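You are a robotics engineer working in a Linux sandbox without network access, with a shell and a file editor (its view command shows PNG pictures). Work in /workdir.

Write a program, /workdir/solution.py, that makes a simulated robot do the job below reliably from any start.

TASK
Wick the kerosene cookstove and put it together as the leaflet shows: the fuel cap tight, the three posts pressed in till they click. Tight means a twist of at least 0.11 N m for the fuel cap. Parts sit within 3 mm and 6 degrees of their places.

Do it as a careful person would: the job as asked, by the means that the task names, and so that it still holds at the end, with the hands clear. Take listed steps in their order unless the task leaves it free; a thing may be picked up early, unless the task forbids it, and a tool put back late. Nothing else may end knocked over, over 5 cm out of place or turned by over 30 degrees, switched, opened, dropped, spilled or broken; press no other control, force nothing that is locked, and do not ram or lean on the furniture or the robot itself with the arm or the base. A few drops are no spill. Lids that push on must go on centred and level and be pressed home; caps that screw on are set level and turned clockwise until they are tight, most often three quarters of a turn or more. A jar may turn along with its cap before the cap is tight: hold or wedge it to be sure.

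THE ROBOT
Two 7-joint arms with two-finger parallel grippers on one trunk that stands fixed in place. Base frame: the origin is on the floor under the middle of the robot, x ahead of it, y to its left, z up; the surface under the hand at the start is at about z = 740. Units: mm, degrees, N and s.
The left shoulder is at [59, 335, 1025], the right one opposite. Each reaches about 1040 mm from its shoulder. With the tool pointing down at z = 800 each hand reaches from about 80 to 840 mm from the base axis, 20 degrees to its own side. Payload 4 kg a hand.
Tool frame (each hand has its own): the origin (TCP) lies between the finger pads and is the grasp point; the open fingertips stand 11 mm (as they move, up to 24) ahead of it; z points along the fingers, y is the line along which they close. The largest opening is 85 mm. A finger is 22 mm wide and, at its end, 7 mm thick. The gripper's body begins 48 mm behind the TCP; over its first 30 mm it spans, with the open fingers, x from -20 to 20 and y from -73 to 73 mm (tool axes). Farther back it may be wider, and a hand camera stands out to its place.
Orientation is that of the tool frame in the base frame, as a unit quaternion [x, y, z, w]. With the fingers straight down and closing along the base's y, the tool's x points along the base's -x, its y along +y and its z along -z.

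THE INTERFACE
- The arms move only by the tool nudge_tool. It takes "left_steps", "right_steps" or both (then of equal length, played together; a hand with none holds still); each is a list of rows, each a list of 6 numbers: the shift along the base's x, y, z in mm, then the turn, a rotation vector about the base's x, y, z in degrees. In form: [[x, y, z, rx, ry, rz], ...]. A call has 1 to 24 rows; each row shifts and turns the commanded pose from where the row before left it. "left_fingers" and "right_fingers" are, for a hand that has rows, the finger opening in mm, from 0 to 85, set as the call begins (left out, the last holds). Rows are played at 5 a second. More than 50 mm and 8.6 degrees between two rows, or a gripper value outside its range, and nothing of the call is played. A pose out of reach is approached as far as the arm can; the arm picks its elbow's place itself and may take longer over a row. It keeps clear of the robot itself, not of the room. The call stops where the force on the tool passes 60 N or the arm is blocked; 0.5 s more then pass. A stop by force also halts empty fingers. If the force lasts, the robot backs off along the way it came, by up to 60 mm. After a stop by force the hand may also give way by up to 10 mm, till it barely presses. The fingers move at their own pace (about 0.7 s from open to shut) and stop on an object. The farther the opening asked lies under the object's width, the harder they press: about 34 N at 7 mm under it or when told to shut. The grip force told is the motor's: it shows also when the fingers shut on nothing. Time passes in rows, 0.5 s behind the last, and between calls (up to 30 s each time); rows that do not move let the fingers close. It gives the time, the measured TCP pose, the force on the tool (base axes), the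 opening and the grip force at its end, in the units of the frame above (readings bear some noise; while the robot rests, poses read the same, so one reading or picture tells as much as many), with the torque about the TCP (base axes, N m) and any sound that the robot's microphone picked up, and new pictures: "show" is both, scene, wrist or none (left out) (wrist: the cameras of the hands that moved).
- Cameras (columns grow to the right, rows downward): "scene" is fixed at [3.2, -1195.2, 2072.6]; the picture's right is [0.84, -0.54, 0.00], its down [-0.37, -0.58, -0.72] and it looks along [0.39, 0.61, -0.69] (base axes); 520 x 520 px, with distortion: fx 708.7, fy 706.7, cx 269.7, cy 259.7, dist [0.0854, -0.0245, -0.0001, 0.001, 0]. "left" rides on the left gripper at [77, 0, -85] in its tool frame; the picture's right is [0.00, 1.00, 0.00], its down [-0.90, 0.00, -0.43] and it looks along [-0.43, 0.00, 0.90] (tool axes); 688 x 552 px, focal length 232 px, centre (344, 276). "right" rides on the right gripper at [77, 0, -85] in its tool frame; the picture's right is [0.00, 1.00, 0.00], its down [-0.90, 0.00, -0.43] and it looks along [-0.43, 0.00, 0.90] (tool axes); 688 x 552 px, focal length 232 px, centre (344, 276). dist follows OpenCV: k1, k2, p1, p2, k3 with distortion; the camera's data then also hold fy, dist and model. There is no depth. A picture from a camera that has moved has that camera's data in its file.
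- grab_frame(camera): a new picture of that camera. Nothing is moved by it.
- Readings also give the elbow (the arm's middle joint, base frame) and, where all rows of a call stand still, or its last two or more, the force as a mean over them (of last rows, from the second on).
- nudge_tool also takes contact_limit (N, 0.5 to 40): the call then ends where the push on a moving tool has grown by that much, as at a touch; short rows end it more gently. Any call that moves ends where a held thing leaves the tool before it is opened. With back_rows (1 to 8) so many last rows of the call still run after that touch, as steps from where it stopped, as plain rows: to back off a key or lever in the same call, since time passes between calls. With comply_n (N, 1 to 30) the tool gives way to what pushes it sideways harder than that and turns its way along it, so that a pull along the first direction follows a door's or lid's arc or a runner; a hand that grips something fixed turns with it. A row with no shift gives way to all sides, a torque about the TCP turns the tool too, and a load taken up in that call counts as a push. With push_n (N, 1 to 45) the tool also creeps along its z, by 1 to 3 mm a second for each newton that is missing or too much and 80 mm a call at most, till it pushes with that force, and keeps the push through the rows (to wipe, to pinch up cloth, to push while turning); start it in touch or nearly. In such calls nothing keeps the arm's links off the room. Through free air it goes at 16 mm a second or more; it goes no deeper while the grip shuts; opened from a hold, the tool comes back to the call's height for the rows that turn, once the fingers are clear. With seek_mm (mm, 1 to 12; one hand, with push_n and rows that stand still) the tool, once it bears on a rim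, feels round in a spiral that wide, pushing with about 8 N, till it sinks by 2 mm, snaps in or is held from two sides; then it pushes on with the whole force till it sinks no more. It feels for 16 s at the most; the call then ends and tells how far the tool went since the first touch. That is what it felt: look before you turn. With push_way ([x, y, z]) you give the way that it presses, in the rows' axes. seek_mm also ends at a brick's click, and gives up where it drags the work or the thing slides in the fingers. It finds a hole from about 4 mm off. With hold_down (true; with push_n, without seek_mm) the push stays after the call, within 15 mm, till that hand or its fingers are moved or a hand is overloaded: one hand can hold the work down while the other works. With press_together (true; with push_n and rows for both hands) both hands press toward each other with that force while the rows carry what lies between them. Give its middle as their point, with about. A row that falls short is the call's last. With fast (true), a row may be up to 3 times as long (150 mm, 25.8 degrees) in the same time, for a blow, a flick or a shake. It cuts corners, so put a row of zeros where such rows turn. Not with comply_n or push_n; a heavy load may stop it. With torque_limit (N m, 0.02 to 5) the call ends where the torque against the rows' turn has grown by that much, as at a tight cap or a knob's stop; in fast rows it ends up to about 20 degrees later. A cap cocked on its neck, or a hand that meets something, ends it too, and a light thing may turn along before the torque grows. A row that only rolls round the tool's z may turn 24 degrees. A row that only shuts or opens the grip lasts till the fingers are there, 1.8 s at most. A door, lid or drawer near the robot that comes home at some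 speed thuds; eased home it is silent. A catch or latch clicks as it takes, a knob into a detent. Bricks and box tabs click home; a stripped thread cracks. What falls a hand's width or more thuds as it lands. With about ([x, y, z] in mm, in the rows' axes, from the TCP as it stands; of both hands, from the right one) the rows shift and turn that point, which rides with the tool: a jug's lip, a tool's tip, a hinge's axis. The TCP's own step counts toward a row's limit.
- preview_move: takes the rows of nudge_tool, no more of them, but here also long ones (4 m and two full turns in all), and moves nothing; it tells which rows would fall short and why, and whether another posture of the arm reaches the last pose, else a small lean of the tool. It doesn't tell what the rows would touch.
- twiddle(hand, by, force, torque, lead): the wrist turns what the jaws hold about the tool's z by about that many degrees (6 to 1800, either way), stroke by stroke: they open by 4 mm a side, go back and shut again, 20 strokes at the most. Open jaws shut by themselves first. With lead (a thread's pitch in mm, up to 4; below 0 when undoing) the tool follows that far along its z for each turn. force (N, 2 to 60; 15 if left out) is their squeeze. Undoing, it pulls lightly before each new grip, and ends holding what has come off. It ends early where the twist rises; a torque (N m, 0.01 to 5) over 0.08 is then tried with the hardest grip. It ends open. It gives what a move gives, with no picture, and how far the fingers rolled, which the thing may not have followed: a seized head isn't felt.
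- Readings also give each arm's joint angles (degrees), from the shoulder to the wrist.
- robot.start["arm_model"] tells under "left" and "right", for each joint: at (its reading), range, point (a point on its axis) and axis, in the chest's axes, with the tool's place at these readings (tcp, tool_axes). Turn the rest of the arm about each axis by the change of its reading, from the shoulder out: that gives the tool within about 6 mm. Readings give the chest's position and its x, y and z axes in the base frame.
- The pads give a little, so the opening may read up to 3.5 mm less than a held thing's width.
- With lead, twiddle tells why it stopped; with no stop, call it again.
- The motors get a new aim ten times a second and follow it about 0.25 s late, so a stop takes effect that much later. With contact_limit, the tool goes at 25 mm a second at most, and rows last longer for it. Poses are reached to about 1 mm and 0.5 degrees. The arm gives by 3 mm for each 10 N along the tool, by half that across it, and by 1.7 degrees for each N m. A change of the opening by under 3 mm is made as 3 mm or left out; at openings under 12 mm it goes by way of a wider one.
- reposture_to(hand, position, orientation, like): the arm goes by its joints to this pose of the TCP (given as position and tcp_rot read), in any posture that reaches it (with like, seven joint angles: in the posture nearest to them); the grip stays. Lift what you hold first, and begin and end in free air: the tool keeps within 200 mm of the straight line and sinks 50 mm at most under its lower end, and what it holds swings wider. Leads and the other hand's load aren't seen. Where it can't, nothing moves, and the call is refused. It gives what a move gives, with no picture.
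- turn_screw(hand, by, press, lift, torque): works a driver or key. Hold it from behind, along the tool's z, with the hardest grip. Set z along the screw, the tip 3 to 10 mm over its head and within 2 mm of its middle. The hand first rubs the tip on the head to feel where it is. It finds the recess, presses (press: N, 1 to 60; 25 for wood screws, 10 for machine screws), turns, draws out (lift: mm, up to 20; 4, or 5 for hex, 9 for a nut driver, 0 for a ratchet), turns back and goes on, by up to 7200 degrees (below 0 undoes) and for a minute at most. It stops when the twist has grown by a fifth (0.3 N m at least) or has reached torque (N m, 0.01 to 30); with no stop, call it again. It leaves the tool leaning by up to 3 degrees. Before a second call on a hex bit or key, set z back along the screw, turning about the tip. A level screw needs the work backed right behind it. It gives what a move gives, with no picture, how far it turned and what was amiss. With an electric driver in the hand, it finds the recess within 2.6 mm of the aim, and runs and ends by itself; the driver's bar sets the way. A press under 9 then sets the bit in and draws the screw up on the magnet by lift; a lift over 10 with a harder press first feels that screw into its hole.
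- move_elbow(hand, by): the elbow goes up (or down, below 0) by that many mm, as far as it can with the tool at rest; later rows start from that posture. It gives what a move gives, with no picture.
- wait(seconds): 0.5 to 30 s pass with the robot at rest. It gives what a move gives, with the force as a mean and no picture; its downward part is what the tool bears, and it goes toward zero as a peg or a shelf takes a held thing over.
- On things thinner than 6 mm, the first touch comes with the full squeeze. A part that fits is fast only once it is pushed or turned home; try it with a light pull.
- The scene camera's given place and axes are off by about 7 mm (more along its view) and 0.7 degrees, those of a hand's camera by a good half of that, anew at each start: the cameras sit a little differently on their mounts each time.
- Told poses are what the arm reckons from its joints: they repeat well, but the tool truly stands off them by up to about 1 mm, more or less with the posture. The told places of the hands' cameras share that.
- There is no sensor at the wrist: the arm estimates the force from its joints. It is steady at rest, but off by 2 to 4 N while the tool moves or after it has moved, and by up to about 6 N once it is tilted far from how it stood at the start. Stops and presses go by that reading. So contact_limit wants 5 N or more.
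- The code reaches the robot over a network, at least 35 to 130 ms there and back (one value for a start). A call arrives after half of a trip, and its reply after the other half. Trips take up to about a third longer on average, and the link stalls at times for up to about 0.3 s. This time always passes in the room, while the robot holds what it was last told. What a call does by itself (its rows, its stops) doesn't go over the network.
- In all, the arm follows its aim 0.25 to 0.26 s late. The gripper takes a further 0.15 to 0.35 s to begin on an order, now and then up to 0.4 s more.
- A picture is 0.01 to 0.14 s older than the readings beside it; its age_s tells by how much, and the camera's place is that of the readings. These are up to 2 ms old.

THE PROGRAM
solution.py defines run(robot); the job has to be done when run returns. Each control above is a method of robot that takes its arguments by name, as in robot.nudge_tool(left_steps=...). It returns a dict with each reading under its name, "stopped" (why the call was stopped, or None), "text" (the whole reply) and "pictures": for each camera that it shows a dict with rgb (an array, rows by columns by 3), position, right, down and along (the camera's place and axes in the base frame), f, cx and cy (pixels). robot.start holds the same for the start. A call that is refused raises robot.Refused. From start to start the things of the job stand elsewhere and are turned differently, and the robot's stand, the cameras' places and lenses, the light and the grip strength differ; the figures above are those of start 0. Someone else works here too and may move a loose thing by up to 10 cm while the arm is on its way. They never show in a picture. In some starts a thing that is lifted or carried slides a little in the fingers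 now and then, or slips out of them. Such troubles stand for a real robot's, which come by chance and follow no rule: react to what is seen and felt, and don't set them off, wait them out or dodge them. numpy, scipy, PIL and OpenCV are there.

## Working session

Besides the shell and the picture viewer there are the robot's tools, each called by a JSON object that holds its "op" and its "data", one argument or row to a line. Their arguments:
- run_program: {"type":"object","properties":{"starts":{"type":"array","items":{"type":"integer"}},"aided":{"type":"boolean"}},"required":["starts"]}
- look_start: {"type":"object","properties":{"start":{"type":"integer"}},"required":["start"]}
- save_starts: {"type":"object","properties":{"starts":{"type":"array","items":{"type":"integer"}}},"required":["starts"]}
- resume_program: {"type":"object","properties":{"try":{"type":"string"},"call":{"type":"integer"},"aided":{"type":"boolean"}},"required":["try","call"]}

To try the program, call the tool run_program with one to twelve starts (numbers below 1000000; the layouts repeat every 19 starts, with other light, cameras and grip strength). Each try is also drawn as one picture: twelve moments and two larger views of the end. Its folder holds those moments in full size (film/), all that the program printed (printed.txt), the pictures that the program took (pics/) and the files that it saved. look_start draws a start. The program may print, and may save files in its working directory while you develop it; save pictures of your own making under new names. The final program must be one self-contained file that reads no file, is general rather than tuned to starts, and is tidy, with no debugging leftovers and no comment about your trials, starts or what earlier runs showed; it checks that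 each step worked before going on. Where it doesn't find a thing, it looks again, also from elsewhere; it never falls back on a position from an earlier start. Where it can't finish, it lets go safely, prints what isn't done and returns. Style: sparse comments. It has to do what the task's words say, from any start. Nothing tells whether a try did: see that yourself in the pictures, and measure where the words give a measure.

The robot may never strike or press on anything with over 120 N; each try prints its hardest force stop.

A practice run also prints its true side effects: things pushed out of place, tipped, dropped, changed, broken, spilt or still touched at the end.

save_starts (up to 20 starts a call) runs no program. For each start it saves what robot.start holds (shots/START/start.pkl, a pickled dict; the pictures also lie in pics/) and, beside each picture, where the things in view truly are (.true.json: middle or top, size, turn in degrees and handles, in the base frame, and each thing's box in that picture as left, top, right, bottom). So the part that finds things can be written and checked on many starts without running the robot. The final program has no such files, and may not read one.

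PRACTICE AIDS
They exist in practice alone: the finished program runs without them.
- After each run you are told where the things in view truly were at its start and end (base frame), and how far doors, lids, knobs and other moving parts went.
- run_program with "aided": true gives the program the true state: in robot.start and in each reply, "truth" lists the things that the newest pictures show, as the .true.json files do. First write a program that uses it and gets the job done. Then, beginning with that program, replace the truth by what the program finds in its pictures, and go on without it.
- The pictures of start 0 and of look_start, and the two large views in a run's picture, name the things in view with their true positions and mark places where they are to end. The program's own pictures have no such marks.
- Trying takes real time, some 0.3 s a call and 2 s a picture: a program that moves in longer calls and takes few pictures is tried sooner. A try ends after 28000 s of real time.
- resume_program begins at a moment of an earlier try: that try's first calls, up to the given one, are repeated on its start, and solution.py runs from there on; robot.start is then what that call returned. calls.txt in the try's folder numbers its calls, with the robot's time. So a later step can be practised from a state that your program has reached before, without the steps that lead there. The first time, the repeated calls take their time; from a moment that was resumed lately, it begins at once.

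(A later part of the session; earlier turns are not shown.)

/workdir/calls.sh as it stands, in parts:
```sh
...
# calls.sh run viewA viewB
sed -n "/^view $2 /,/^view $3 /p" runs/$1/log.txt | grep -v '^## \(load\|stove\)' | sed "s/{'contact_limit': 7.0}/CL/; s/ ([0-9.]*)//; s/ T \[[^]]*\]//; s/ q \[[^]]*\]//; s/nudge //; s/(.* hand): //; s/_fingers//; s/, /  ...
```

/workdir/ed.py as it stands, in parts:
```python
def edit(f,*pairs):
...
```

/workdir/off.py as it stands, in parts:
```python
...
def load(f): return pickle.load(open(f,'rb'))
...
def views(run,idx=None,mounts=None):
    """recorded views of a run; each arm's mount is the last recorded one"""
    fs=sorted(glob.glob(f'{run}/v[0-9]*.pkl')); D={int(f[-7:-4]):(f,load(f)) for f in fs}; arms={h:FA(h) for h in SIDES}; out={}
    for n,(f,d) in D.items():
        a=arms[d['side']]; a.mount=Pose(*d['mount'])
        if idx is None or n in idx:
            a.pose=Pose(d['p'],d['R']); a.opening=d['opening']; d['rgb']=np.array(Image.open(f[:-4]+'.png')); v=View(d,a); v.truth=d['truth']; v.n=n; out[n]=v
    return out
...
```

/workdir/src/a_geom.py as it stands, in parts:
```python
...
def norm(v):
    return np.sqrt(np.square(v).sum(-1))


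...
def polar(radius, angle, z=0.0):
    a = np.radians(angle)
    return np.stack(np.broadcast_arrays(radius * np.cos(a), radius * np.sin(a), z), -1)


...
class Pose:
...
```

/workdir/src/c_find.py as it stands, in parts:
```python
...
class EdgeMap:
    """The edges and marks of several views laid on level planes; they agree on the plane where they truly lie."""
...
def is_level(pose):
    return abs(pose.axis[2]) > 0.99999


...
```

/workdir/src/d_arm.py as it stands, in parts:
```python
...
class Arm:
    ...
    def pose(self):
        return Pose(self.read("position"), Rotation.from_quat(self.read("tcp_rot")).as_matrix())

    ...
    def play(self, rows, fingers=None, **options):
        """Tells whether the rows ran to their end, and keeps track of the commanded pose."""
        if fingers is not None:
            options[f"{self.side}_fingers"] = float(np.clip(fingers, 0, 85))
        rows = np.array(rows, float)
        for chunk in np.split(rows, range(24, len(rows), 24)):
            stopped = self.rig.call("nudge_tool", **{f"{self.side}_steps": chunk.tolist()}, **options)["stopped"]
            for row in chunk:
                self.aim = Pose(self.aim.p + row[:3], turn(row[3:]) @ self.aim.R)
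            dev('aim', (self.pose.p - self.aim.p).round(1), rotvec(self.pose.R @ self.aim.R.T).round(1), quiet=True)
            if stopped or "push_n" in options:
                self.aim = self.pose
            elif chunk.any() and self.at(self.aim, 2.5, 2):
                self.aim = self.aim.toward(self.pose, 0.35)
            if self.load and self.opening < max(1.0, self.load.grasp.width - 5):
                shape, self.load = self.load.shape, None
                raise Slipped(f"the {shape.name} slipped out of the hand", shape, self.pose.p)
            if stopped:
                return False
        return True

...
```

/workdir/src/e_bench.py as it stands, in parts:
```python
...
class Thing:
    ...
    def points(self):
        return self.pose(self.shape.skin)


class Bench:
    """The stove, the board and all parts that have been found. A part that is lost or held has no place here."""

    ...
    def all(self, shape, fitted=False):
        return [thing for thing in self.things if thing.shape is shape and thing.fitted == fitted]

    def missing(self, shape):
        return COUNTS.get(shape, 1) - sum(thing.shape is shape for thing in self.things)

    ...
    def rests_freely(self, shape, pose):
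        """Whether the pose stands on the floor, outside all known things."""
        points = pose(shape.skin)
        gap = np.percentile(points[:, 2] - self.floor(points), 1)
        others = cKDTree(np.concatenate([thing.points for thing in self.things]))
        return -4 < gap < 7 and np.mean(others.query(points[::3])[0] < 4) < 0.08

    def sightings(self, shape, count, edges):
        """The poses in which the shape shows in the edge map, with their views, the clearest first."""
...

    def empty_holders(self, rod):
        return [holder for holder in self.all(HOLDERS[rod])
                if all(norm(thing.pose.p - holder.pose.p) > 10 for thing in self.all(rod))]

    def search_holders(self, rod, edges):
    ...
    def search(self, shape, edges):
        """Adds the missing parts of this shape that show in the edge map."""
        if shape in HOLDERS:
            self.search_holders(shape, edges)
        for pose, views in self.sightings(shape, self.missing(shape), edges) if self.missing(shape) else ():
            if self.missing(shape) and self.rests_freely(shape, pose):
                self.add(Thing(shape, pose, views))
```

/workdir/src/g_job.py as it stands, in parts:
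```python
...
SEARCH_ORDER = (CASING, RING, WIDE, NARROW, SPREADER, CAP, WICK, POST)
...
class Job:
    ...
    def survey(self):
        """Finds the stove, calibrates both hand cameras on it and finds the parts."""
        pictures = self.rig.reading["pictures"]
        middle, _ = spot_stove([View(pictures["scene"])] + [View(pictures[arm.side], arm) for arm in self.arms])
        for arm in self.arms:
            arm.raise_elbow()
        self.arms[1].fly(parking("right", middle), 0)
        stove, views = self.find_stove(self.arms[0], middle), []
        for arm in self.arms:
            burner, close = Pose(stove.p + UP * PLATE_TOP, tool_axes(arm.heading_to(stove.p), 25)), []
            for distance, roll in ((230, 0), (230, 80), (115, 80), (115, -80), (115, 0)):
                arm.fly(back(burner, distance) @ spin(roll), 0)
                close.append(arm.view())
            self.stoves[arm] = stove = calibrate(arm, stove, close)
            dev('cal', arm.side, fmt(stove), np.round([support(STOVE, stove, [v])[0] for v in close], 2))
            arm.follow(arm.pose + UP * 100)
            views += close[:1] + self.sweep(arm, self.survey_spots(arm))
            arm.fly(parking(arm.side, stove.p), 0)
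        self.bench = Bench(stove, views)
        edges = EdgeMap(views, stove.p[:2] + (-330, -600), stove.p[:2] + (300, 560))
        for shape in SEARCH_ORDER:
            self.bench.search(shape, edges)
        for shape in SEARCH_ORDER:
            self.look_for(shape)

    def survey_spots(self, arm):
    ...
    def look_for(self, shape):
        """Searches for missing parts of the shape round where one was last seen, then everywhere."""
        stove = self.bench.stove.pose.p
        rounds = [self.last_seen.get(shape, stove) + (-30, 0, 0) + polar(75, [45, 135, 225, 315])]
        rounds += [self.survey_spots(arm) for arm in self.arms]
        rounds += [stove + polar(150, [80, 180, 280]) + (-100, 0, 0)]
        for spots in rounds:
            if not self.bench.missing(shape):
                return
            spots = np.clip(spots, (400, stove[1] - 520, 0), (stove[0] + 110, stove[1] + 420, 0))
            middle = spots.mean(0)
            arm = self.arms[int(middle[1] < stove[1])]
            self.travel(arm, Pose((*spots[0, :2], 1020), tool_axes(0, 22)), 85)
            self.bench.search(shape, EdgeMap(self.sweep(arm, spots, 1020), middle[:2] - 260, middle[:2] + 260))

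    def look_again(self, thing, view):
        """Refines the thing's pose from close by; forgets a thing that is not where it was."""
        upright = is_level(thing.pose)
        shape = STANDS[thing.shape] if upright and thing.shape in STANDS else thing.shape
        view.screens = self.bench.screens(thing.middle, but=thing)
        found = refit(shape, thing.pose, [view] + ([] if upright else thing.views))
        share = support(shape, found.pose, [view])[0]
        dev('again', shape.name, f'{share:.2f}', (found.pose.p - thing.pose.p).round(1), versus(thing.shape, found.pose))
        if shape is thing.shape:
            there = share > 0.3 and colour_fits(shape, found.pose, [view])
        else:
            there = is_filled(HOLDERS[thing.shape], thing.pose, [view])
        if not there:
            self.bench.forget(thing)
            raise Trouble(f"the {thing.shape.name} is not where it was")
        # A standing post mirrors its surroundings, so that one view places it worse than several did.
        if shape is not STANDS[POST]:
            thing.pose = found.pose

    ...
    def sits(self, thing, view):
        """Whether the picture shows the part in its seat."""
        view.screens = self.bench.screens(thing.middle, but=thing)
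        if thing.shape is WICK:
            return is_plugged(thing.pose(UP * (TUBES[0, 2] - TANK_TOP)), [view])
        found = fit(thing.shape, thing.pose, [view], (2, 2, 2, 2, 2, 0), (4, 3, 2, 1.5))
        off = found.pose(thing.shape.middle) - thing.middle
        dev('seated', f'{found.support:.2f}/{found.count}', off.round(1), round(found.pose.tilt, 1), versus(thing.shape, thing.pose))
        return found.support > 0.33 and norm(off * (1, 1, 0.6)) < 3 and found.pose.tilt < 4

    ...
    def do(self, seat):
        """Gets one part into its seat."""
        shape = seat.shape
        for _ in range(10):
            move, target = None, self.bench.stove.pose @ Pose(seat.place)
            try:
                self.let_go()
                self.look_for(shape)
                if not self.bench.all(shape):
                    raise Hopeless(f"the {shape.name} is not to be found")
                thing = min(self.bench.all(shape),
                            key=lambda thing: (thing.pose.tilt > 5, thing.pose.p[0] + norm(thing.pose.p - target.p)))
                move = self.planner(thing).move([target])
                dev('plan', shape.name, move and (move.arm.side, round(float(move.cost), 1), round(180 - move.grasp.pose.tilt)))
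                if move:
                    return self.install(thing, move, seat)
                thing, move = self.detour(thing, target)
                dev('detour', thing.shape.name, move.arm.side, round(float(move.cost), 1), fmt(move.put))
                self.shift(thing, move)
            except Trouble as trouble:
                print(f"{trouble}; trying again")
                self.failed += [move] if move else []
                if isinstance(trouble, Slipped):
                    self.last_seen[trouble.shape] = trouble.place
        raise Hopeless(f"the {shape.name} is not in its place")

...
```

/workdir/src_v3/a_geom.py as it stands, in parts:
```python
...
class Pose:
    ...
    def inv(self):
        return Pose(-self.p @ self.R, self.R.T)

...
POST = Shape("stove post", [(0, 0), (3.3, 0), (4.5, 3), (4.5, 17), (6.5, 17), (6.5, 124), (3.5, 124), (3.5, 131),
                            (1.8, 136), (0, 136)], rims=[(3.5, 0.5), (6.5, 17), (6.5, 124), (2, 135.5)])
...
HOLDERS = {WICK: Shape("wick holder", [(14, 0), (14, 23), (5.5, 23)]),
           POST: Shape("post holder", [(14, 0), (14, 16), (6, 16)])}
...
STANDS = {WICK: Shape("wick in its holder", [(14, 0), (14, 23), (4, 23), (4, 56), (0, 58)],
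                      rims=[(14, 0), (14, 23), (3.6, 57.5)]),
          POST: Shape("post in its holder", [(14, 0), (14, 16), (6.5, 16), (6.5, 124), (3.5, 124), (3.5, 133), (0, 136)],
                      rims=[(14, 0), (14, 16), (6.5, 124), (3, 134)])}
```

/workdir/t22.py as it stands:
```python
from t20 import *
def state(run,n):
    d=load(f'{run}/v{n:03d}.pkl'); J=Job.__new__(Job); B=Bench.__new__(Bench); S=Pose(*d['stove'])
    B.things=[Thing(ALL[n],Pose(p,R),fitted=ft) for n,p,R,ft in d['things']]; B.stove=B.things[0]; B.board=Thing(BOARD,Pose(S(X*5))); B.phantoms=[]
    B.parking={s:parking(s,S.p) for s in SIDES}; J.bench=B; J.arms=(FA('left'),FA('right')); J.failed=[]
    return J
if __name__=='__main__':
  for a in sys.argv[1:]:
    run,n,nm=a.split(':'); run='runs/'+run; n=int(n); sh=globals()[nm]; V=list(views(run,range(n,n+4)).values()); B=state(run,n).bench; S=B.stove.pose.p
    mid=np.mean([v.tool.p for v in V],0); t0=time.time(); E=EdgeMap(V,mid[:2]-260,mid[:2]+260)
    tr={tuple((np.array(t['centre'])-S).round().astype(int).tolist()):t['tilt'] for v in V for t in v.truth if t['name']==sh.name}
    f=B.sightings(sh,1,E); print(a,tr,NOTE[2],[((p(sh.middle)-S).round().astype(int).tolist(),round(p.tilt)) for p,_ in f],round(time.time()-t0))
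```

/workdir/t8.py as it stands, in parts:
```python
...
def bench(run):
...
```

View /workdir/v/a.png

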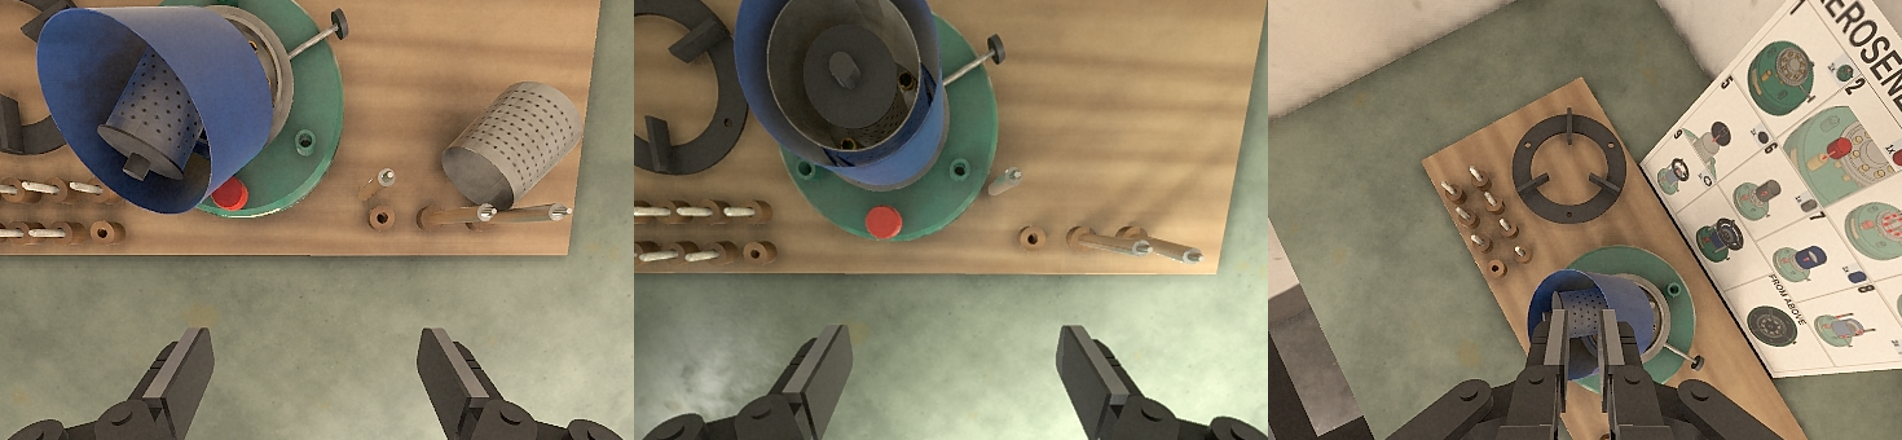

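```bash
cd /workdir && cat > p3.py <<'E'
from ed import edit
edit('e_bench.py',
 ('''        others = cKDTree(np.concatenate([thing.points for thing in self.things]))
        return -4 < gap < 7 and np.mean(others.query(points[::3])[0] < 4) < 0.08
''','''        others = cKDTree(np.concatenate([thing.points for thing in self.things]))
        in_leaflet = (np.abs(self.board.pose.inv(pose(shape.middle)) - (260, 0, 0)) < (100, 212, 99)).all()
        return -4 < gap < 7 and not in_leaflet and np.mean(others.query(points[::3])[0] < 4) < 0.08
'''),
 ('''    def empty_holders(self, rod):
        return [holder for holder in self.all(HOLDERS[rod])
                if all(norm(thing.pose.p - holder.pose.p) > 10 for thing in self.all(rod))]
''','''    def in_holder(self, thing):
        return any(holder.holds(thing) for holder in self.all(HOLDERS.get(thing.shape)))

    def empty_holders(self, rod):
        return [holder for holder in self.all(HOLDERS[rod]) if not any(map(holder.holds, self.all(rod)))]
'''),
 ('''        return self.pose(self.shape.skin)
''','''        return self.pose(self.shape.skin)

    def holds(self, rod):
        return norm(rod.pose.p - self.pose.p) < 10
'''))
edit('g_job.py',
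 ('''        upright = is_level(thing.pose)
        shape = STANDS[thing.shape] if upright and thing.shape in STANDS else thing.shape
''','''        shape = STANDS[thing.shape] if self.bench.in_holder(thing) else thing.shape
'''),
 ("[view] + ([] if upright else thing.views))","[view] + ([] if is_level(thing.pose) and shape is not POST else thing.views))"),
 ("        rounds += [stove + polar(150, [80, 180, 280]) + (-100, 0, 0)]\n",
  "        rounds += [stove + polar(150, [80, 180, 280]) + (-100, 0, 0)]\n        rounds += [stove + polar(90, [0, 120, 240]) + (90, y, 0) for y in (-420, 330)]\n"),
 ("        return found.support > 0.33 and norm(off * (1, 1, 0.6)) < 3 and found.pose.tilt < 4",
  "        off, tilt = norm(off * (1, 1, 0.6)), found.pose.tilt\n        return off < 3 and tilt < 4 and found.support > 0.29 + 0.02 * (off + tilt)"),
 ('''        shape = seat.shape
        for _ in range(10):''','''        shape = lost = seat.shape
        for _ in range(12):'''),
 ('''                self.look_for(shape)
                if not self.bench.all''','''                for kind in dict.fromkeys((lost, shape)):
                    self.look_for(kind)
                if not self.bench.all'''),
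 ("                    self.last_seen[trouble.shape] = trouble.place\n","                    lost, self.last_seen[trouble.shape] = trouble.shape, trouble.place\n"))
E
python p3.py; python t22.py 020_start57:100:POST 020_start66:119:POST; ./build.sh dev; python - <<'E'
import glob,pickle
# do true things ever start inside the leaflet box?
import numpy as np
for f in sorted(glob.glob('/workdir/runs/00[89]_start*/start.pkl')):
    T=pickle.load(open(f,'rb'))['truth']; w=np.array([t['centre'] for t in T if 'wick' in t['name']]).min(0)[:2]+(128,-165)
    print([(t['name'][:6],(np.array(t['centre'][:2])-w).astype(int).tolist()) for t in T if t['centre'][0]-w[0]>140],end='')
E
```

```text
020_start57:100:POST {(-55, -144, 38): 59, (-110, -221, 68): 0} [0.39 0.24 0.24 0.22 0.16 0.15] [([165, 104, 14], 100)] 3
020_start66:119:POST {(-71, -185, 7): 90, (139, 34, 7): 90} [0.64 0.64 0.22 0.21 0.21] [([139, 34, 7], 92), ([139, 34, 7], 92)] 4
1645 solution.py
[('wide f', [172, -405]), ('fuel c', [153, -297])][][][][('wide f', [144, -335])][('wide f', [149, -333])][('wide f', [176, -395])][('wide f', [147, -347])][][][][][('flame ', [174, -348])][]
```

{"op": "run_program", "data": {
  "starts": [76,77,78,79,80,81,82,83,84,85,86,87],
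  "aided": true
}}

```text
start 76: the program ran to its end; ended at 761 s after 478 calls; force stops 0; side effects: none; picture: runs/021_start76/film.png
truly, at the start (base frame, mm): cotton wick middle [595.0, 105.0, 781.0], turned -90.0 degrees; cotton wick middle [595.0, 153.0, 781.0], turned -90.0 degrees; cotton wick middle [595.0, 201.0, 781.0], turned -90.0 degrees; cotton wick middle [595.0, 249.0, 781.0], turned -90.0 degrees; cotton wick middle [547.0, 105.0, 781.0], turned -90.0 degrees; cotton wick middle [547.0, 153.0, 781.0], turned -90.0 degrees; cotton wick middle [547.0, 201.0, 781.0], turned -90.0 degrees; cotton wick middle [547.0, 249.0, 781.0], turned -90.0 degrees; narrow flame sleeve middle [497.0, -213.0, 782.0], turned -106.0 degrees; flame spreader middle [659.0, -239.0, 764.0], turned -8.0 degrees; wide flame sleeve middle [760.0, -450.0, 793.0], turned 65.0 degrees; burner casing middle [778.0, -255.0, 799.0], turned -90.0 degrees; pot ring middle [715.0, 209.0, 764.0], turned -89.0 degrees; fuel cap middle [591.0, -420.0, 761.0], turned -116.0 degrees; stove post middle [565.0, -220.0, 820.0], turned -90.0 degrees; stove post middle [565.0, -280.0, 820.0], turned -90.0 degrees
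truly, at the end (base frame, mm): cotton wick middle [701.0, -85.0, 841.0], turned -89.0 degrees; narrow flame sleeve middle [675.0, -59.0, 877.0], turned -120.0 degrees; flame spreader middle [675.0, -59.0, 917.0], turned 82.0 degrees; wide flame sleeve middle [674.0, -60.0, 883.0], turned 94.0 degrees; burner casing middle [675.0, -61.0, 889.0], turned -41.0 degrees; pot ring middle [675.0, -59.0, 949.0], turned -90.0 degrees; fuel cap middle [585.0, -60.0, 834.0], turned 17.0 degrees; stove post middle [758.0, -60.0, 881.0], turned -131.0 degrees; stove post middle [634.0, 12.0, 881.0], turned -56.0 degrees; stove post middle [633.0, -132.0, 881.0], turned -120.0 degrees
the fingers missed the fuel cap; trying again

start 77: the program ran to its end; ended at 704 s after 459 calls; force stops 0; side effects: none; picture: runs/021_start77/film.png
truly, at the start (base frame, mm): cotton wick middle [595.0, 205.0, 781.0], turned -90.0 degrees; cotton wick middle [595.0, 253.0, 781.0], turned -90.0 degrees; cotton wick middle [595.0, 301.0, 781.0], turned -90.0 degrees; cotton wick middle [595.0, 349.0, 781.0], turned -90.0 degrees; cotton wick middle [547.0, 205.0, 781.0], turned -90.0 degrees; cotton wick middle [547.0, 253.0, 781.0], turned -90.0 degrees; cotton wick middle [547.0, 301.0, 781.0], turned -90.0 degrees; cotton wick middle [547.0, 349.0, 781.0], turned -90.0 degrees; narrow flame sleeve middle [588.0, -332.0, 787.0], turned 91.0 degrees; flame spreader middle [669.0, -312.0, 764.0], turned -167.0 degrees; wide flame sleeve middle [797.0, -337.0, 793.0], turned 164.0 degrees; burner casing middle [778.0, -155.0, 799.0], turned -90.0 degrees; pot ring middle [735.0, 300.0, 764.0], turned -90.0 degrees; fuel cap middle [509.0, -264.0, 756.0],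 turned -62.0 degrees; stove post middle [565.0, -120.0, 820.0], turned -90.0 degrees; stove post middle [565.0, -180.0, 820.0], turned -90.0 degrees
truly, at the end (base frame, mm): narrow flame sleeve middle [675.0, 40.0, 877.0], turned 61.0 degrees; flame spreader middle [675.0, 41.0, 917.0], turned 163.0 degrees; wide flame sleeve middle [675.0, 39.0, 883.0], turned -131.0 degrees; burner casing middle [674.0, 40.0, 889.0], turned -92.0 degrees; pot ring middle [675.0, 40.0, 949.0], turned -90.0 degrees; fuel cap middle [585.0, 40.0, 834.0], turned 121.0 degrees; stove post middle [758.0, 40.0, 881.0], turned -15.0 degrees; stove post middle [634.0, 112.0, 881.0], turned -59.0 degrees; stove post middle [633.0, -32.0, 881.0], turned -118.0 degrees

start 78: the program ran to its end; ended at 775 s after 461 calls; force stops 0; side effects: none; picture: runs/021_start78/film.png
truly, at the start (base frame, mm): cotton wick middle [645.0, 155.0, 781.0], turned -90.0 degrees; cotton wick middle [645.0, 203.0, 781.0], turned -90.0 degrees; cotton wick middle [645.0, 251.0, 781.0], turned -90.0 degrees; cotton wick middle [645.0, 299.0, 781.0], turned -90.0 degrees; cotton wick middle [597.0, 155.0, 781.0], turned -90.0 degrees; cotton wick middle [597.0, 203.0, 781.0], turned -90.0 degrees; cotton wick middle [597.0, 251.0, 781.0], turned -90.0 degrees; cotton wick middle [597.0, 299.0, 781.0], turned -90.0 degrees; narrow flame sleeve middle [650.0, -405.0, 787.0], turned -9.0 degrees; flame spreader middle [710.0, -280.0, 764.0], turned -90.0 degrees; wide flame sleeve middle [869.0, -345.0, 793.0], turned -70.0 degrees; burner casing middle [828.0, -205.0, 799.0], turned -90.0 degrees; pot ring middle [785.0, 250.0, 764.0], turned -90.0 degrees; fuel cap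 middle [515.0, -315.0, 749.0], turned -11.0 degrees; stove post middle [615.0, -170.0, 820.0], turned -90.0 degrees; stove post middle [615.0, -230.0, 820.0], turned -90.0 degrees
truly, at the end (base frame, mm): cotton wick middle [750.0, -35.0, 841.0], turned -105.0 degrees; narrow flame sleeve middle [725.0, -10.0, 877.0], turned -54.0 degrees; flame spreader middle [726.0, -9.0, 917.0], turned -120.0 degrees; wide flame sleeve middle [724.0, -10.0, 883.0], turned -56.0 degrees; burner casing middle [724.0, -10.0, 889.0], turned -25.0 degrees; pot ring middle [725.0, -10.0, 949.0], turned -90.0 degrees; stove post middle [808.0, -10.0, 881.0], turned -61.0 degrees; stove post middle [683.0, 62.0, 881.0], turned -148.0 degrees; stove post middle [683.0, -82.0, 881.0], turned -28.0 degrees

start 79: the program ran to its end; ended at 737 s after 449 calls; force stops 0; side effects: none; picture: runs/021_start79/film.png
truly, at the start (base frame, mm): cotton wick middle [545.0, 55.0, 781.0], turned -90.0 degrees; cotton wick middle [545.0, 103.0, 781.0], turned -90.0 degrees; cotton wick middle [545.0, 151.0, 781.0], turned -90.0 degrees; cotton wick middle [545.0, 199.0, 781.0], turned -90.0 degrees; cotton wick middle [497.0, 55.0, 781.0], turned -90.0 degrees; cotton wick middle [497.0, 103.0, 781.0], turned -90.0 degrees; cotton wick middle [497.0, 151.0, 781.0], turned -90.0 degrees; cotton wick middle [497.0, 199.0, 781.0], turned -90.0 degrees; narrow flame sleeve middle [482.0, -464.0, 787.0], turned 114.0 degrees; flame spreader middle [571.0, -401.0, 764.0], turned -180.0 degrees; wide flame sleeve middle [774.0, -443.0, 793.0], turned -101.0 degrees; burner casing middle [728.0, -305.0, 799.0], turned -90.0 degrees; pot ring middle [685.0, 150.0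, 764.0], turned -90.0 degrees; fuel cap middle [545.0, -556.0, 749.0], turned 100.0 degrees; stove post middle [515.0, -270.0, 820.0], turned -90.0 degrees; stove post middle [515.0, -330.0, 820.0], turned -90.0 degrees
truly, at the end (base frame, mm): narrow flame sleeve middle [624.0, -110.0, 877.0], turned 100.0 degrees; flame spreader middle [624.0, -110.0, 917.0], turned -20.0 degrees; wide flame sleeve middle [625.0, -110.0, 883.0], turned -81.0 degrees; burner casing middle [625.0, -109.0, 889.0], turned -78.0 degrees; pot ring middle [625.0, -110.0, 949.0], turned -90.0 degrees; fuel cap middle [535.0, -110.0, 834.0], turned 66.0 degrees; stove post middle [708.0, -110.0, 881.0], turned -42.0 degrees; stove post middle [583.0, -38.0, 881.0], turned -164.0 degrees; stove post middle [583.0, -182.0, 881.0], turned -29.0 degrees

start 80: the program ran to its end; ended at 801 s after 465 calls; force stops 0; side effects: none; picture: runs/021_start80/film.png
truly, at the start (base frame, mm): cotton wick middle [545.0, 155.0, 781.0], turned -90.0 degrees; cotton wick middle [545.0, 203.0, 781.0], turned -90.0 degrees; cotton wick middle [545.0, 251.0, 781.0], turned -90.0 degrees; cotton wick middle [545.0, 299.0, 781.0], turned -90.0 degrees; cotton wick middle [497.0, 155.0, 781.0], turned -90.0 degrees; cotton wick middle [497.0, 203.0, 781.0], turned -90.0 degrees; cotton wick middle [497.0, 251.0, 781.0], turned -90.0 degrees; cotton wick middle [497.0, 299.0, 781.0], turned -90.0 degrees; narrow flame sleeve middle [615.0, -190.0, 787.0], turned -90.0 degrees; flame spreader middle [458.0, -111.0, 760.0], turned 85.0 degrees; wide flame sleeve middle [801.0, -404.0, 788.0], turned 55.0 degrees; burner casing middle [728.0, -205.0, 799.0], turned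 -90.0 degrees; pot ring middle [670.0, 310.0, 764.0], turned -176.0 degrees; fuel cap middle [641.0, -354.0, 761.0], turned -26.0 degrees; stove post middle [515.0, -170.0, 820.0], turned -90.0 degrees; stove post middle [515.0, -230.0, 820.0], turned -90.0 degrees
truly, at the end (base frame, mm): cotton wick middle [650.0, -35.0, 841.0], turned -74.0 degrees; cotton wick middle [625.0, -46.0, 841.0], turned 1.0 degrees; flame spreader middle [624.0, -9.0, 917.0], turned -84.0 degrees; wide flame sleeve middle [626.0, -9.0, 883.0], turned 134.0 degrees; burner casing middle [625.0, -10.0, 889.0], turned -14.0 degrees; pot ring middle [625.0, -9.0, 949.0], turned 150.0 degrees; fuel cap middle [535.0, -9.0, 834.0], turned 153.0 degrees; stove post middle [708.0, -10.0, 881.0], turned -152.0 degrees; stove post middle [583.0, 62.0, 881.0], turned -56.0 degrees; stove post middle [583.0, -81.0, 881.0], turned -133.0 degrees
the pot ring is not where it was; trying again

start 81: the program ran to its end; ended at 514 s after 322 calls; force stops 0; side effects: ks wick1 is still touched; picture: runs/021_start81/film.png
truly, at the start (base frame, mm): cotton wick middle [595.0, 255.0, 781.0], turned -90.0 degrees; cotton wick middle [595.0, 303.0, 781.0], turned -90.0 degrees; cotton wick middle [595.0, 351.0, 781.0], turned -90.0 degrees; cotton wick middle [595.0, 399.0, 781.0], turned -90.0 degrees; cotton wick middle [547.0, 255.0, 781.0], turned -90.0 degrees; cotton wick middle [547.0, 303.0, 781.0], turned -90.0 degrees; cotton wick middle [547.0, 351.0, 781.0], turned -90.0 degrees; cotton wick middle [547.0, 399.0, 781.0], turned -90.0 degrees; narrow flame sleeve middle [461.0, -84.0, 767.0], turned -86.0 degrees; flame spreader middle [570.0, -319.0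, 761.0], turned 137.0 degrees; wide flame sleeve middle [803.0, -283.0, 793.0], turned 159.0 degrees; burner casing middle [778.0, -105.0, 799.0], turned -90.0 degrees; pot ring middle [722.0, 361.0, 764.0], turned 89.0 degrees; fuel cap middle [683.0, -156.0, 761.0], turned 133.0 degrees; stove post middle [565.0, -70.0, 820.0], turned -90.0 degrees; stove post middle [565.0, -130.0, 820.0], turned -90.0 degrees
truly, at the end (base frame, mm): cotton wick middle [700.0, 65.0, 841.0], turned 163.0 degrees; cotton wick middle [685.0, 431.0, 938.0], turned -116.0 degrees; cotton wick middle [595.0, 351.0, 781.0], turned -90.0 degrees; cotton wick middle [595.0, 399.0, 781.0], turned -90.0 degrees; cotton wick middle [711.0, 91.0, 841.0], turned -30.0 degrees; cotton wick middle [700.0, 116.0, 841.0], turned 152.0 degrees; cotton wick middle [547.0, 351.0, 781.0], turned -90.0 degrees; cotton wick middle [547.0, 399.0, 781.0], turned -90.0 degrees; narrow flame sleeve middle [461.0, -84.0, 767.0], turned -86.0 degrees; flame spreader middle [570.0, -320.0, 761.0], turned 137.0 degrees; wide flame sleeve middle [803.0, -283.0, 793.0], turned 159.0 degrees; burner casing middle [778.0, -105.0, 799.0], turned -90.0 degrees; pot ring middle [722.0, 361.0, 764.0], turned 89.0 degrees; fuel cap middle [585.0, 90.0, 834.0], turned -127.0 degrees; stove post middle [565.0, -70.0, 820.0], turned -90.0 degrees; stove post middle [565.0, -130.0, 820.0], turned -90.0 degrees
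the fingers missed the fuel cap; trying again
a call was refused (it found no way there; nothing moved); trying again
a call was refused (it found no way there; nothing moved); trying again
a call was refused (it found no way there; nothing moved); trying again
a call was refused (it found no way there; nothing moved); trying again
a call was refused (it found no way there; nothing moved); trying again
a call was refused (it found no way there; nothing moved); trying again
a call was refused (it found no way there; nothing moved); trying again
a call was refused (it found no way there; nothing moved); trying again
a call was refused (it found no way there; nothing moved); trying again
a call was refused (it found no way there; nothing moved); trying again
a call was refused (it found no way there; nothing moved); trying again
a call was refused (it found no way there; nothing moved); trying again
Stopped: the wick is not in its place. Not done: wick, wick, wick, wick, wick, narrow flame sleeve, flame spreader, wide flame sleeve, burner casing, stove post, stove post, stove post, pot ring.
The hands are not parked: a call was refused (it found no way there; nothing moved).

start 82: the program did not end by itself; ended at 74 s after 46 calls; force stops 0; side effects: none; picture: runs/021_start82/film.png
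truly, at the start (base frame, mm): cotton wick middle [545.0, 155.0, 781.0], turned -90.0 degrees; cotton wick middle [545.0, 203.0, 781.0], turned -90.0 degrees; cotton wick middle [545.0, 251.0, 781.0], turned -90.0 degrees; cotton wick middle [545.0, 299.0, 781.0], turned -90.0 degrees; cotton wick middle [497.0, 155.0, 781.0], turned -90.0 degrees; cotton wick middle [497.0, 203.0, 781.0], turned -90.0 degrees; cotton wick middle [497.0, 251.0, 781.0], turned -90.0 degrees; cotton wick middle [497.0, 299.0, 781.0], turned -90.0 degrees; narrow flame sleeve middle [625.0, -258.0, 787.0], turned 0.0 degrees; flame spreader middle [557.0, -346.0, 764.0], turned 2.0 degrees; wide flame sleeve middle [766.0, -411.0, 789.0], turned 79.0 degrees; burner casing middle [728.0, -205.0, 799.0], turned -90.0 degrees; pot ring middle [685.0, 250.0, 764.0], turned -90.0 degrees; fuel cap middle [514.0, -457.0, 749.0], turned -7.0 degrees; stove post middle [515.0, -170.0, 820.0], turned -90.0 degrees; stove post middle [515.0, -230.0, 820.0], turned -90.0 degrees
truly, at the end (base frame, mm): cotton wick middle [545.0, 155.0, 781.0], turned -90.0 degrees; cotton wick middle [545.0, 203.0, 781.0], turned -90.0 degrees; cotton wick middle [545.0, 251.0, 781.0], turned -90.0 degrees; cotton wick middle [545.0, 299.0, 781.0], turned -90.0 degrees; cotton wick middle [497.0, 155.0, 781.0], turned -90.0 degrees; cotton wick middle [497.0, 203.0, 781.0], turned -90.0 degrees; cotton wick middle [497.0, 251.0, 781.0], turned -90.0 degrees; cotton wick middle [497.0, 299.0, 781.0], turned -90.0 degrees; narrow flame sleeve middle [625.0, -258.0, 787.0], turned 0.0 degrees; flame spreader middle [557.0, -346.0, 764.0], turned 2.0 degrees; wide flame sleeve middle [766.0, -411.0, 789.0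], turned 79.0 degrees; burner casing middle [728.0, -205.0, 799.0], turned -90.0 degrees; pot ring middle [685.0, 250.0, 764.0], turned -90.0 degrees; fuel cap middle [514.0, -457.0, 749.0], turned -7.0 degrees; stove post middle [515.0, -170.0, 820.0], turned -90.0 degrees; stove post middle [515.0, -230.0, 820.0], turned -90.0 degrees

start 83: the program ran to its end; ended at 787 s after 452 calls; force stops 0; side effects: none; picture: runs/021_start83/film.png
truly, at the start (base frame, mm): cotton wick middle [545.0, 155.0, 781.0], turned -90.0 degrees; cotton wick middle [545.0, 203.0, 781.0], turned -90.0 degrees; cotton wick middle [545.0, 251.0, 781.0], turned -90.0 degrees; cotton wick middle [545.0, 299.0, 781.0], turned -90.0 degrees; cotton wick middle [497.0, 155.0, 781.0], turned -90.0 degrees; cotton wick middle [497.0, 203.0, 781.0], turned -90.0 degrees; cotton wick middle [497.0, 251.0, 781.0], turned -90.0 degrees; cotton wick middle [497.0, 299.0, 781.0], turned -90.0 degrees; narrow flame sleeve middle [612.0, -374.0, 787.0], turned -3.0 degrees; flame spreader middle [488.0, -367.0, 764.0], turned -42.0 degrees; wide flame sleeve middle [772.0, -357.0, 793.0], turned -115.0 degrees; burner casing middle [728.0, -205.0, 799.0], turned -90.0 degrees; pot ring middle [730.0, 318.0, 764.0], turned 87.0 degrees; fuel cap middle [459.0, -193.0, 756.0], turned -178.0 degrees; stove post middle [515.0, -170.0, 820.0], turned -90.0 degrees; stove post middle [515.0, -230.0, 820.0], turned -90.0 degrees
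truly, at the end (base frame, mm): flame spreader middle [626.0, -11.0, 917.0], turned -42.0 degrees; wide flame sleeve middle [626.0, -10.0, 883.0], turned -71.0 degrees; burner casing middle [625.0, -9.0, 889.0], turned -73.0 degrees; pot ring middle [625.0, -10.0, 949.0], turned 30.0 degrees; fuel cap middle [535.0, -10.0, 834.0], turned 170.0 degrees; stove post middle [708.0, -10.0, 881.0], turned -163.0 degrees; stove post middle [584.0, 62.0, 881.0], turned -57.0 degrees; stove post middle [583.0, -82.0, 881.0], turned -131.0 degrees

start 84: the program ran to its end; ended at 722 s after 435 calls; force stops 0; side effects: none; picture: runs/021_start84/film.png
truly, at the start (base frame, mm): cotton wick middle [595.0, 255.0, 781.0], turned -90.0 degrees; cotton wick middle [595.0, 303.0, 781.0], turned -90.0 degrees; cotton wick middle [595.0, 351.0, 781.0], turned -90.0 degrees; cotton wick middle [595.0, 399.0, 781.0], turned -90.0 degrees; cotton wick middle [547.0, 255.0, 781.0], turned -90.0 degrees; cotton wick middle [547.0, 303.0, 781.0], turned -90.0 degrees; cotton wick middle [547.0, 351.0, 781.0], turned -90.0 degrees; cotton wick middle [547.0, 399.0, 781.0], turned -90.0 degrees; narrow flame sleeve middle [499.0, 177.0, 782.0], turned 23.0 degrees; flame spreader middle [543.0, -286.0, 764.0], turned -42.0 degrees; wide flame sleeve middle [799.0, -268.0, 793.0], turned 149.0 degrees; burner casing middle [778.0, -105.0, 799.0], turned -90.0 degrees; pot ring middle [735.0, 350.0, 764.0], turned -90.0 degrees; fuel cap middle [633.0, -211.0, 761.0], turned -25.0 degrees; stove post middle [565.0, -70.0, 820.0], turned -90.0 degrees; stove post middle [565.0, -130.0, 820.0], turned -90.0 degrees
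truly, at the end (base frame, mm): narrow flame sleeve middle [675.0, 90.0, 877.0], turned -99.0 degrees; flame spreader middle [675.0, 91.0, 917.0], turned -72.0 degrees; wide flame sleeve middle [674.0, 91.0, 883.0], turned 161.0 degrees; burner casing middle [674.0, 90.0, 889.0], turned -48.0 degrees; pot ring middle [675.0, 89.0, 949.0], turned 150.0 degrees; fuel cap middle [585.0, 90.0, 834.0], turned 81.0 degrees; stove post middle [758.0, 90.0, 881.0], turned -15.0 degrees; stove post middle [633.0, 162.0, 881.0], turned -47.0 degrees; stove post middle [633.0, 18.0, 881.0], turned -31.0 degrees

start 85: the program ran to its end; ended at 738 s after 428 calls; force stops 0; side effects: none; picture: runs/021_start85/film.png
truly, at the start (base frame, mm): cotton wick middle [545.0, 155.0, 781.0], turned -90.0 degrees; cotton wick middle [545.0, 203.0, 781.0], turned -90.0 degrees; cotton wick middle [545.0, 251.0, 781.0], turned -90.0 degrees; cotton wick middle [545.0, 299.0, 781.0], turned -90.0 degrees; cotton wick middle [497.0, 155.0, 781.0], turned -90.0 degrees; cotton wick middle [497.0, 203.0, 781.0], turned -90.0 degrees; cotton wick middle [497.0, 251.0, 781.0], turned -90.0 degrees; cotton wick middle [497.0, 299.0, 781.0], turned -90.0 degrees; narrow flame sleeve middle [615.0, -190.0, 787.0], turned -90.0 degrees; flame spreader middle [610.0, -280.0, 764.0], turned -90.0 degrees; wide flame sleeve middle [779.0, -381.0, 791.0], turned 106.0 degrees; burner casing middle [728.0, -205.0, 799.0], turned -90.0 degrees; pot ring middle [685.0, 250.0, 764.0], turned -90.0 degrees; fuel cap middle [531.0, -357.0, 761.0], turned -55.0 degrees; stove post middle [515.0, -170.0, 820.0], turned -90.0 degrees; stove post middle [515.0, -230.0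, 820.0], turned -90.0 degrees
truly, at the end (base frame, mm): narrow flame sleeve middle [625.0, -10.0, 877.0], turned -60.0 degrees; flame spreader middle [625.0, -10.0, 917.0], turned -149.0 degrees; wide flame sleeve middle [624.0, -10.0, 883.0], turned 170.0 degrees; burner casing middle [625.0, -10.0, 889.0], turned 1.0 degrees; pot ring middle [625.0, -11.0, 949.0], turned -90.0 degrees; fuel cap middle [535.0, -10.0, 834.0], turned 78.0 degrees; stove post middle [708.0, -10.0, 881.0], turned -150.0 degrees; stove post middle [583.0, 62.0, 881.0], turned -56.0 degrees; stove post middle [583.0, -82.0, 881.0], turned -132.0 degrees

start 86: the program ran to its end; ended at 838 s after 484 calls; force stops 0; side effects: none; picture: runs/021_start86/film.png
truly, at the start (base frame, mm): cotton wick middle [645.0, 55.0, 781.0], turned -90.0 degrees; cotton wick middle [645.0, 103.0, 781.0], turned -90.0 degrees; cotton wick middle [645.0, 151.0, 781.0], turned -90.0 degrees; cotton wick middle [645.0, 199.0, 781.0], turned -90.0 degrees; cotton wick middle [597.0, 55.0, 781.0], turned -90.0 degrees; cotton wick middle [597.0, 103.0, 781.0], turned -90.0 degrees; cotton wick middle [597.0, 151.0, 781.0], turned -90.0 degrees; cotton wick middle [597.0, 199.0, 781.0], turned -90.0 degrees; narrow flame sleeve middle [684.0, -298.0, 787.0], turned -170.0 degrees; flame spreader middle [556.0, -160.0, 760.0], turned 92.0 degrees; wide flame sleeve middle [791.0, -490.0, 793.0], turned 6.0 degrees; burner casing middle [828.0, -305.0, 799.0], turned -90.0 degrees; pot ring middle [785.0, 150.0, 764.0], turned -90.0 degrees; fuel cap middle [651.0, -499.0, 761.0], turned 107.0 degrees; stove post middle [615.0, -270.0, 820.0], turned -90.0 degrees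; stove post middle [615.0, -330.0, 820.0], turned -90.0 degrees
truly, at the end (base frame, mm): cotton wick middle [699.0, -135.0, 841.0], turned -45.0 degrees; cotton wick middle [689.0, -110.0, 841.0], turned -166.0 degrees; cotton wick middle [699.0, -85.0, 841.0], turned -151.0 degrees; flame spreader middle [725.0, -110.0, 917.0], turned -176.0 degrees; wide flame sleeve middle [725.0, -110.0, 883.0], turned 39.0 degrees; burner casing middle [725.0, -110.0, 889.0], turned -3.0 degrees; pot ring middle [725.0, -110.0, 949.0], turned -90.0 degrees; fuel cap middle [635.0, -110.0, 834.0], turned -72.0 degrees; stove post middle [808.0, -110.0, 881.0], turned -28.0 degrees; stove post middle [683.0, -38.0, 881.0], turned -58.0 degrees; stove post middle [683.0, -182.0, 881.0], turned -127.0 degrees

start 87: the program ran to its end; ended at 724 s after 454 calls; force stops 0; side effects: none; picture: runs/021_start87/film.png
truly, at the start (base frame, mm): cotton wick middle [595.0, 105.0, 781.0], turned -90.0 degrees; cotton wick middle [595.0, 153.0, 781.0], turned -90.0 degrees; cotton wick middle [595.0, 201.0, 781.0], turned -90.0 degrees; cotton wick middle [595.0, 249.0, 781.0], turned -90.0 degrees; cotton wick middle [547.0, 105.0, 781.0], turned -90.0 degrees; cotton wick middle [547.0, 153.0, 781.0], turned -90.0 degrees; cotton wick middle [547.0, 201.0, 781.0], turned -90.0 degrees; cotton wick middle [547.0, 249.0, 781.0], turned -90.0 degrees; narrow flame sleeve middle [652.0, -317.0, 787.0], turned 8.0 degrees; flame spreader middle [559.0, -417.0, 764.0], turned -137.0 degrees; wide flame sleeve middle [748.0, -457.0, 793.0], turned -177.0 degrees; burner casing middle [778.0, -255.0, 799.0], turned -90.0 degrees; pot ring middle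 [735.0, 200.0, 764.0], turned -90.0 degrees; fuel cap middle [509.0, -335.0, 756.0], turned -149.0 degrees; stove post middle [565.0, -220.0, 820.0], turned -90.0 degrees; stove post middle [565.0, -280.0, 820.0], turned -90.0 degrees
truly, at the end (base frame, mm): cotton wick middle [700.0, -85.0, 841.0], turned -89.0 degrees; narrow flame sleeve middle [675.0, -60.0, 877.0], turned -22.0 degrees; flame spreader middle [675.0, -60.0, 917.0], turned -152.0 degrees; wide flame sleeve middle [675.0, -60.0, 883.0], turned -147.0 degrees; burner casing middle [674.0, -60.0, 889.0], turned -42.0 degrees; pot ring middle [676.0, -60.0, 949.0], turned -90.0 degrees; fuel cap middle [585.0, -60.0, 834.0], turned 57.0 degrees; stove post middle [758.0, -60.0, 881.0], turned -133.0 degrees; stove post middle [633.0, 12.0, 881.0], turned -58.0 degrees; stove post middle [633.0, -132.0, 881.0], turned -120.0 degrees
```

```bash
cd /workdir; ls runs/021_start82; cat runs/021_start82/printed.txt | tail -20; tail -8 runs/021_start82/log.txt | cut -c1-200; tail -3 runs/021_start82/calls.txt | cut -c1-200; echo; grep -v '^#-' runs/021_start81/log.txt | awk '/^## plan wick/{n++} n>=4' | head -30 | sed "s/ ([0-9.]*)//; s/ T \[[^]]*\]//; s/nudge //; s/_fingers//; s/, / /g" | cut -c1-330
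```

```text
calls.txt
film
film.png
log.txt
pics
printed.txt
solution.py
v001.pkl
v001.png
v002.pkl
v002.png
v003.pkl
v003.png
v004.pkl
v004.png
v005.pkl
v005.png
v006.pkl
v006.png
v007.pkl
v007.png
v008.pkl
v008.png
v009.pkl
v009.png
v010.pkl
v010.png
v011.pkl
v011.png
v012.pkl
v012.png
v013.pkl
v013.png
v014.pkl
v014.png
v015.pkl
v015.png
v016.pkl
v016.png
v017.pkl
v017.png
v018.pkl
v018.png
v019.pkl
v019.png
view 19 right
46 nudge r 9  t 74.0 (1.8) [469.9, -509.4, 1100.5] F [1.2, -1.1, 1.8] T [-0.02, 0.28, 0.04] o 85.2 q [-3, 11, 30, 86, -12, 74, 35] 
#- aim [-0.1  0.7  0.5] [ 0.3  0.2 -0.2]
## search burner casing [0.64 0.64 0.64 0.64]
## search pot ring [0.75 0.13 0.12]
## search wide flame sleeve [0.57]
## search narrow flame sleeve [0.59 0.32 0.2  0.17]
## search flame spreader [0.73 0.73 0.31 0.31]
44 70.6 s nudge_tool
45 70.8 s grab_frame
46 74.0 s nudge_tool

## plan wick ('left' 0.3 15)
226 l 7 {'left': 24.0} t 396.6 [583.7 319.7 939.1] F [-0.5 2.3 -1.3] o 24.4 q [138 -39 125 90 22 56 45] 
227 move_ l 0 {'by': 300} t 398.9 [584.7 319.0 939.1] F [-1.6 2.8 -1.1] o 24.4 q [161 -30 165 89 -7 55 70] ['left hand out of reach approached as far as the arm can: row 1']
228 l 3  t 400.2 [584.5 318.9 872.0] F [-0.9 0.0 0.3] o 24.4 q [155 -37 155 94 1 44 65] 
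view 38 left
## again wick in its holder 0.61 [0.9 1.1 0. ] err[-0.1  0.5  0. ] tilt 0.0/0
230 l 1  t 401.6 [586.6 317.3 864.9] F [-1.7 -0.5 0.5] o 24.4 q [154 -38 153 94 3 43 63] 
231 l 12 {'contact_limit': 7.0} t 404.8 [592.4 306.3 819.3] F [-2.0 1.2 0.3] o 24.4 q [151 -45 146 96 15 38 53] 
232 l 1  t 405.8 [593.0 307.6 819.6] F [-1.2 1.3 -1.5] o 24.4 q [151 -45 146 95 15 38 53] 
233 l 1 {'left': 0.0} t 407.3 [592.4 307.6 819.5] F [-1.4 1.3 -0.8] o 7.6 q [151 -45 146 95 15 38 53] 
234 l 6  t 409.5 [592.1 307.4 980.7] F [-1.3 1.9 -0.1] o 7.6 q [147 -33 140 83 8 61 55] 
235 l 11  t 413.0 [660.4 88.9 980.1] F [-2.5 2.0 -0.1] o 7.6 q [175 -62 95 62 75 92 -61] ['left hand out of reach approached as far as the arm can: row 10 (row 10: joint 1 at its end (1 is at the shoulder); short by 13.0 mm and 3.0 degrees)']
236 move_ l 0 {'by': 300} t 414.1 [660.3 88.9 980.4] F [-2.4 1.9 0.0] o 7.6 q [175 -61 95 62 75 92 -61] ['left hand out of reach approached as far as the arm can: row 1']
237 l 1  t 415.1 [660.3 88.9 980.2] F [-2.4 1.9 -0.1] o 7.6 q [175 -61 95 62 75 92 -61] 
238 l 12  t 418.6 [580.5 343.5 980.6] F [1.4 1.3 -2.6] o 7.6 q [133 -72 69 82 67 99 25] 
239 move_ l 0 {'by': 300} t 422.2 [580.9 343.1 980.8] F [0.2 1.4 -1.6] o 7.6 q [149 -31 150 82 2 65 73] ['left hand out of reach approached as far as the arm can: row 1']
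240 l 1  t 423.1 [580.8 343.2 980.7] F [0.2 1.4 -1.6] o 7.6 q [149 -31 150 82 2 65 73] 
241 l 6  t 425.4 [404.6 459.3 981.0] F [-1.6 2.2 -0.7] o 7.6 q [117 -16 143 104 -2 65 108] 
242 l 1  t 426.3 [404.9 459.3 980.7] F [-1.2 2.5 -0.3] o 7.6 q [117 -16 143 104 -2 65 107] 
243 l 7  t 428.9 [581.0 342.7 980.2] F [-2.6 1.3 -0.1] o 7.6 q [146 -33 143 82 6 66 70] 
244 move_ l 0 {'by': 300} t 430.2 [581.0 343.1 980.8] F [-1.1 1.3 -0.3] o 7.6 q [150 -31 150 81 2 66 73] ['left hand out of reach approached as far as the arm can: row 1']
245 l 1  t 431.2 [581.0 343.2 980.7] F [-1.0 1.4 -0.3] o 7.6 q [150 -31 150 81 2 66 73] 
246 l 5  t 433.2 [684.1 432.6 981.1] F [-0.3 1.0 -2.6] o 7.6 q [150 -52 144 44 15 88 85] 
247 move_ l 0 {'by': 300} t 435.4 [683.8 432.9 981.2] F [-0.7 1.5 -2.7] o 7.6 q [152 -51 149 44 11 87 87] ['left hand out of reach approached as far as the arm can: row 1']
248 l 1  t 436.5 [683.8 432.9 981.2] F [-0.6 1.6 -2.6] o 7.6 q [152 -51 149 44 11 87 87] 
249 l 5  t 438.7 [580.7 342.9 980.8] F [-0.2 2.6 -0.1] o 7.6 q [146 -32 143 82 6 65 70] 
250 l 1  t 439.6 [580.7 343.0 980.9] F [-0.4 2.6 -0.1] o 7.6 q [146 -32 143 82 6 65 70] 
251 l 6  t 441.9 [404.9 458.7 981.4] F [0.3 -0.7 -1.8] o 7.6 q [114 -17 138 104 0 64 106] 
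252 l 1  t 443.1 [405.0 458.8 981.2] F [0.3 -0.6 -1.8] o 7.6 q [114 -17 139 104 0 65 106] 
253 l 7  t 445.6 [581.5 343.2 980.6] F [-2.2 0.8 -0.2] o 7.6 q [145 -33 142 82 7 65 69] 
```

```bash
cd /workdir && free -m; cat /sys/fs/cgroup/memory.max /sys/fs/cgroup/memory.events /sys/fs/cgroup/memory.peak 2>/dev/null; dmesg 2>/dev/null | tail -5; cat > t23.py <<'E'
from off import *
import sys,resource
run='runs/'+sys.argv[1]; V=views(run,range(1,20)); print([ (n,v.arm.side[0]) for n,v in V.items()])
T=[t for v in V.values() for t in v.truth]; S=Pose(np.r_[np.array([t['centre'] for t in T if 'wick' in t['name']]).min(0)[:2]+(128,-165),752])
W=[V[k] for k in (2,7,8,9,10,11,16,17,18,19)]; B=Bench(S,W); E=EdgeMap(W,S.p[:2]+(-330,-600),S.p[:2]+(300,560))
for sh in SEARCH_ORDER:
    t0=time.time(); B.search(sh,E); print(sh.name,B.missing(sh),round(time.time()-t0,1),resource.getrusage(0).ru_maxrss//1000,'MB',flush=True)
E
python t23.py 021_start82; for d in runs/021*; do echo $d $(stat -c %y $d/v001.png | cut -c12-19) $(stat -c %y $d/log.txt | cut -c12-19); done
```

```text
               total        used        free      shared  buff/cache   available
Mem:            3984         338        3540          13         334        3646
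Swap:              0           0           0
[(1, 'l'), (2, 'l'), (3, 'l'), (4, 'l'), (5, 'l'), (6, 'l'), (7, 'l'), (8, 'l'), (9, 'l'), (10, 'l'), (11, 'r'), (12, 'r'), (13, 'r'), (14, 'r'), (15, 'r'), (16, 'r'), (17, 'r'), (18, 'r'), (19, 'r')]
burner casing 0 3.6 345 MB
pot ring 0 1.8 352 MB
wide flame sleeve 0 1.7 352 MB
narrow flame sleeve 0 1.1 352 MB
flame spreader 0 2.0 352 MB
fuel cap 0 2.2 383 MB
wick 0 0.8 383 MB
stove post 0 0.6 383 MB
runs/021_start76 06:18:02 06:36:22
runs/021_start77 06:18:03 06:35:48
runs/021_start78 06:17:51 06:36:01
runs/021_start79 06:18:04 06:35:23
runs/021_start80 06:17:51 06:37:53
runs/021_start81 06:17:38 06:30:54
runs/021_start82 06:17:41 06:19:12
runs/021_start83 06:17:38 06:37:53
runs/021_start84 06:17:52 06:34:36
runs/021_start85 06:17:50 06:36:12
runs/021_start86 06:17:39 06:39:13
runs/021_start87 06:18:03 06:35:13
```

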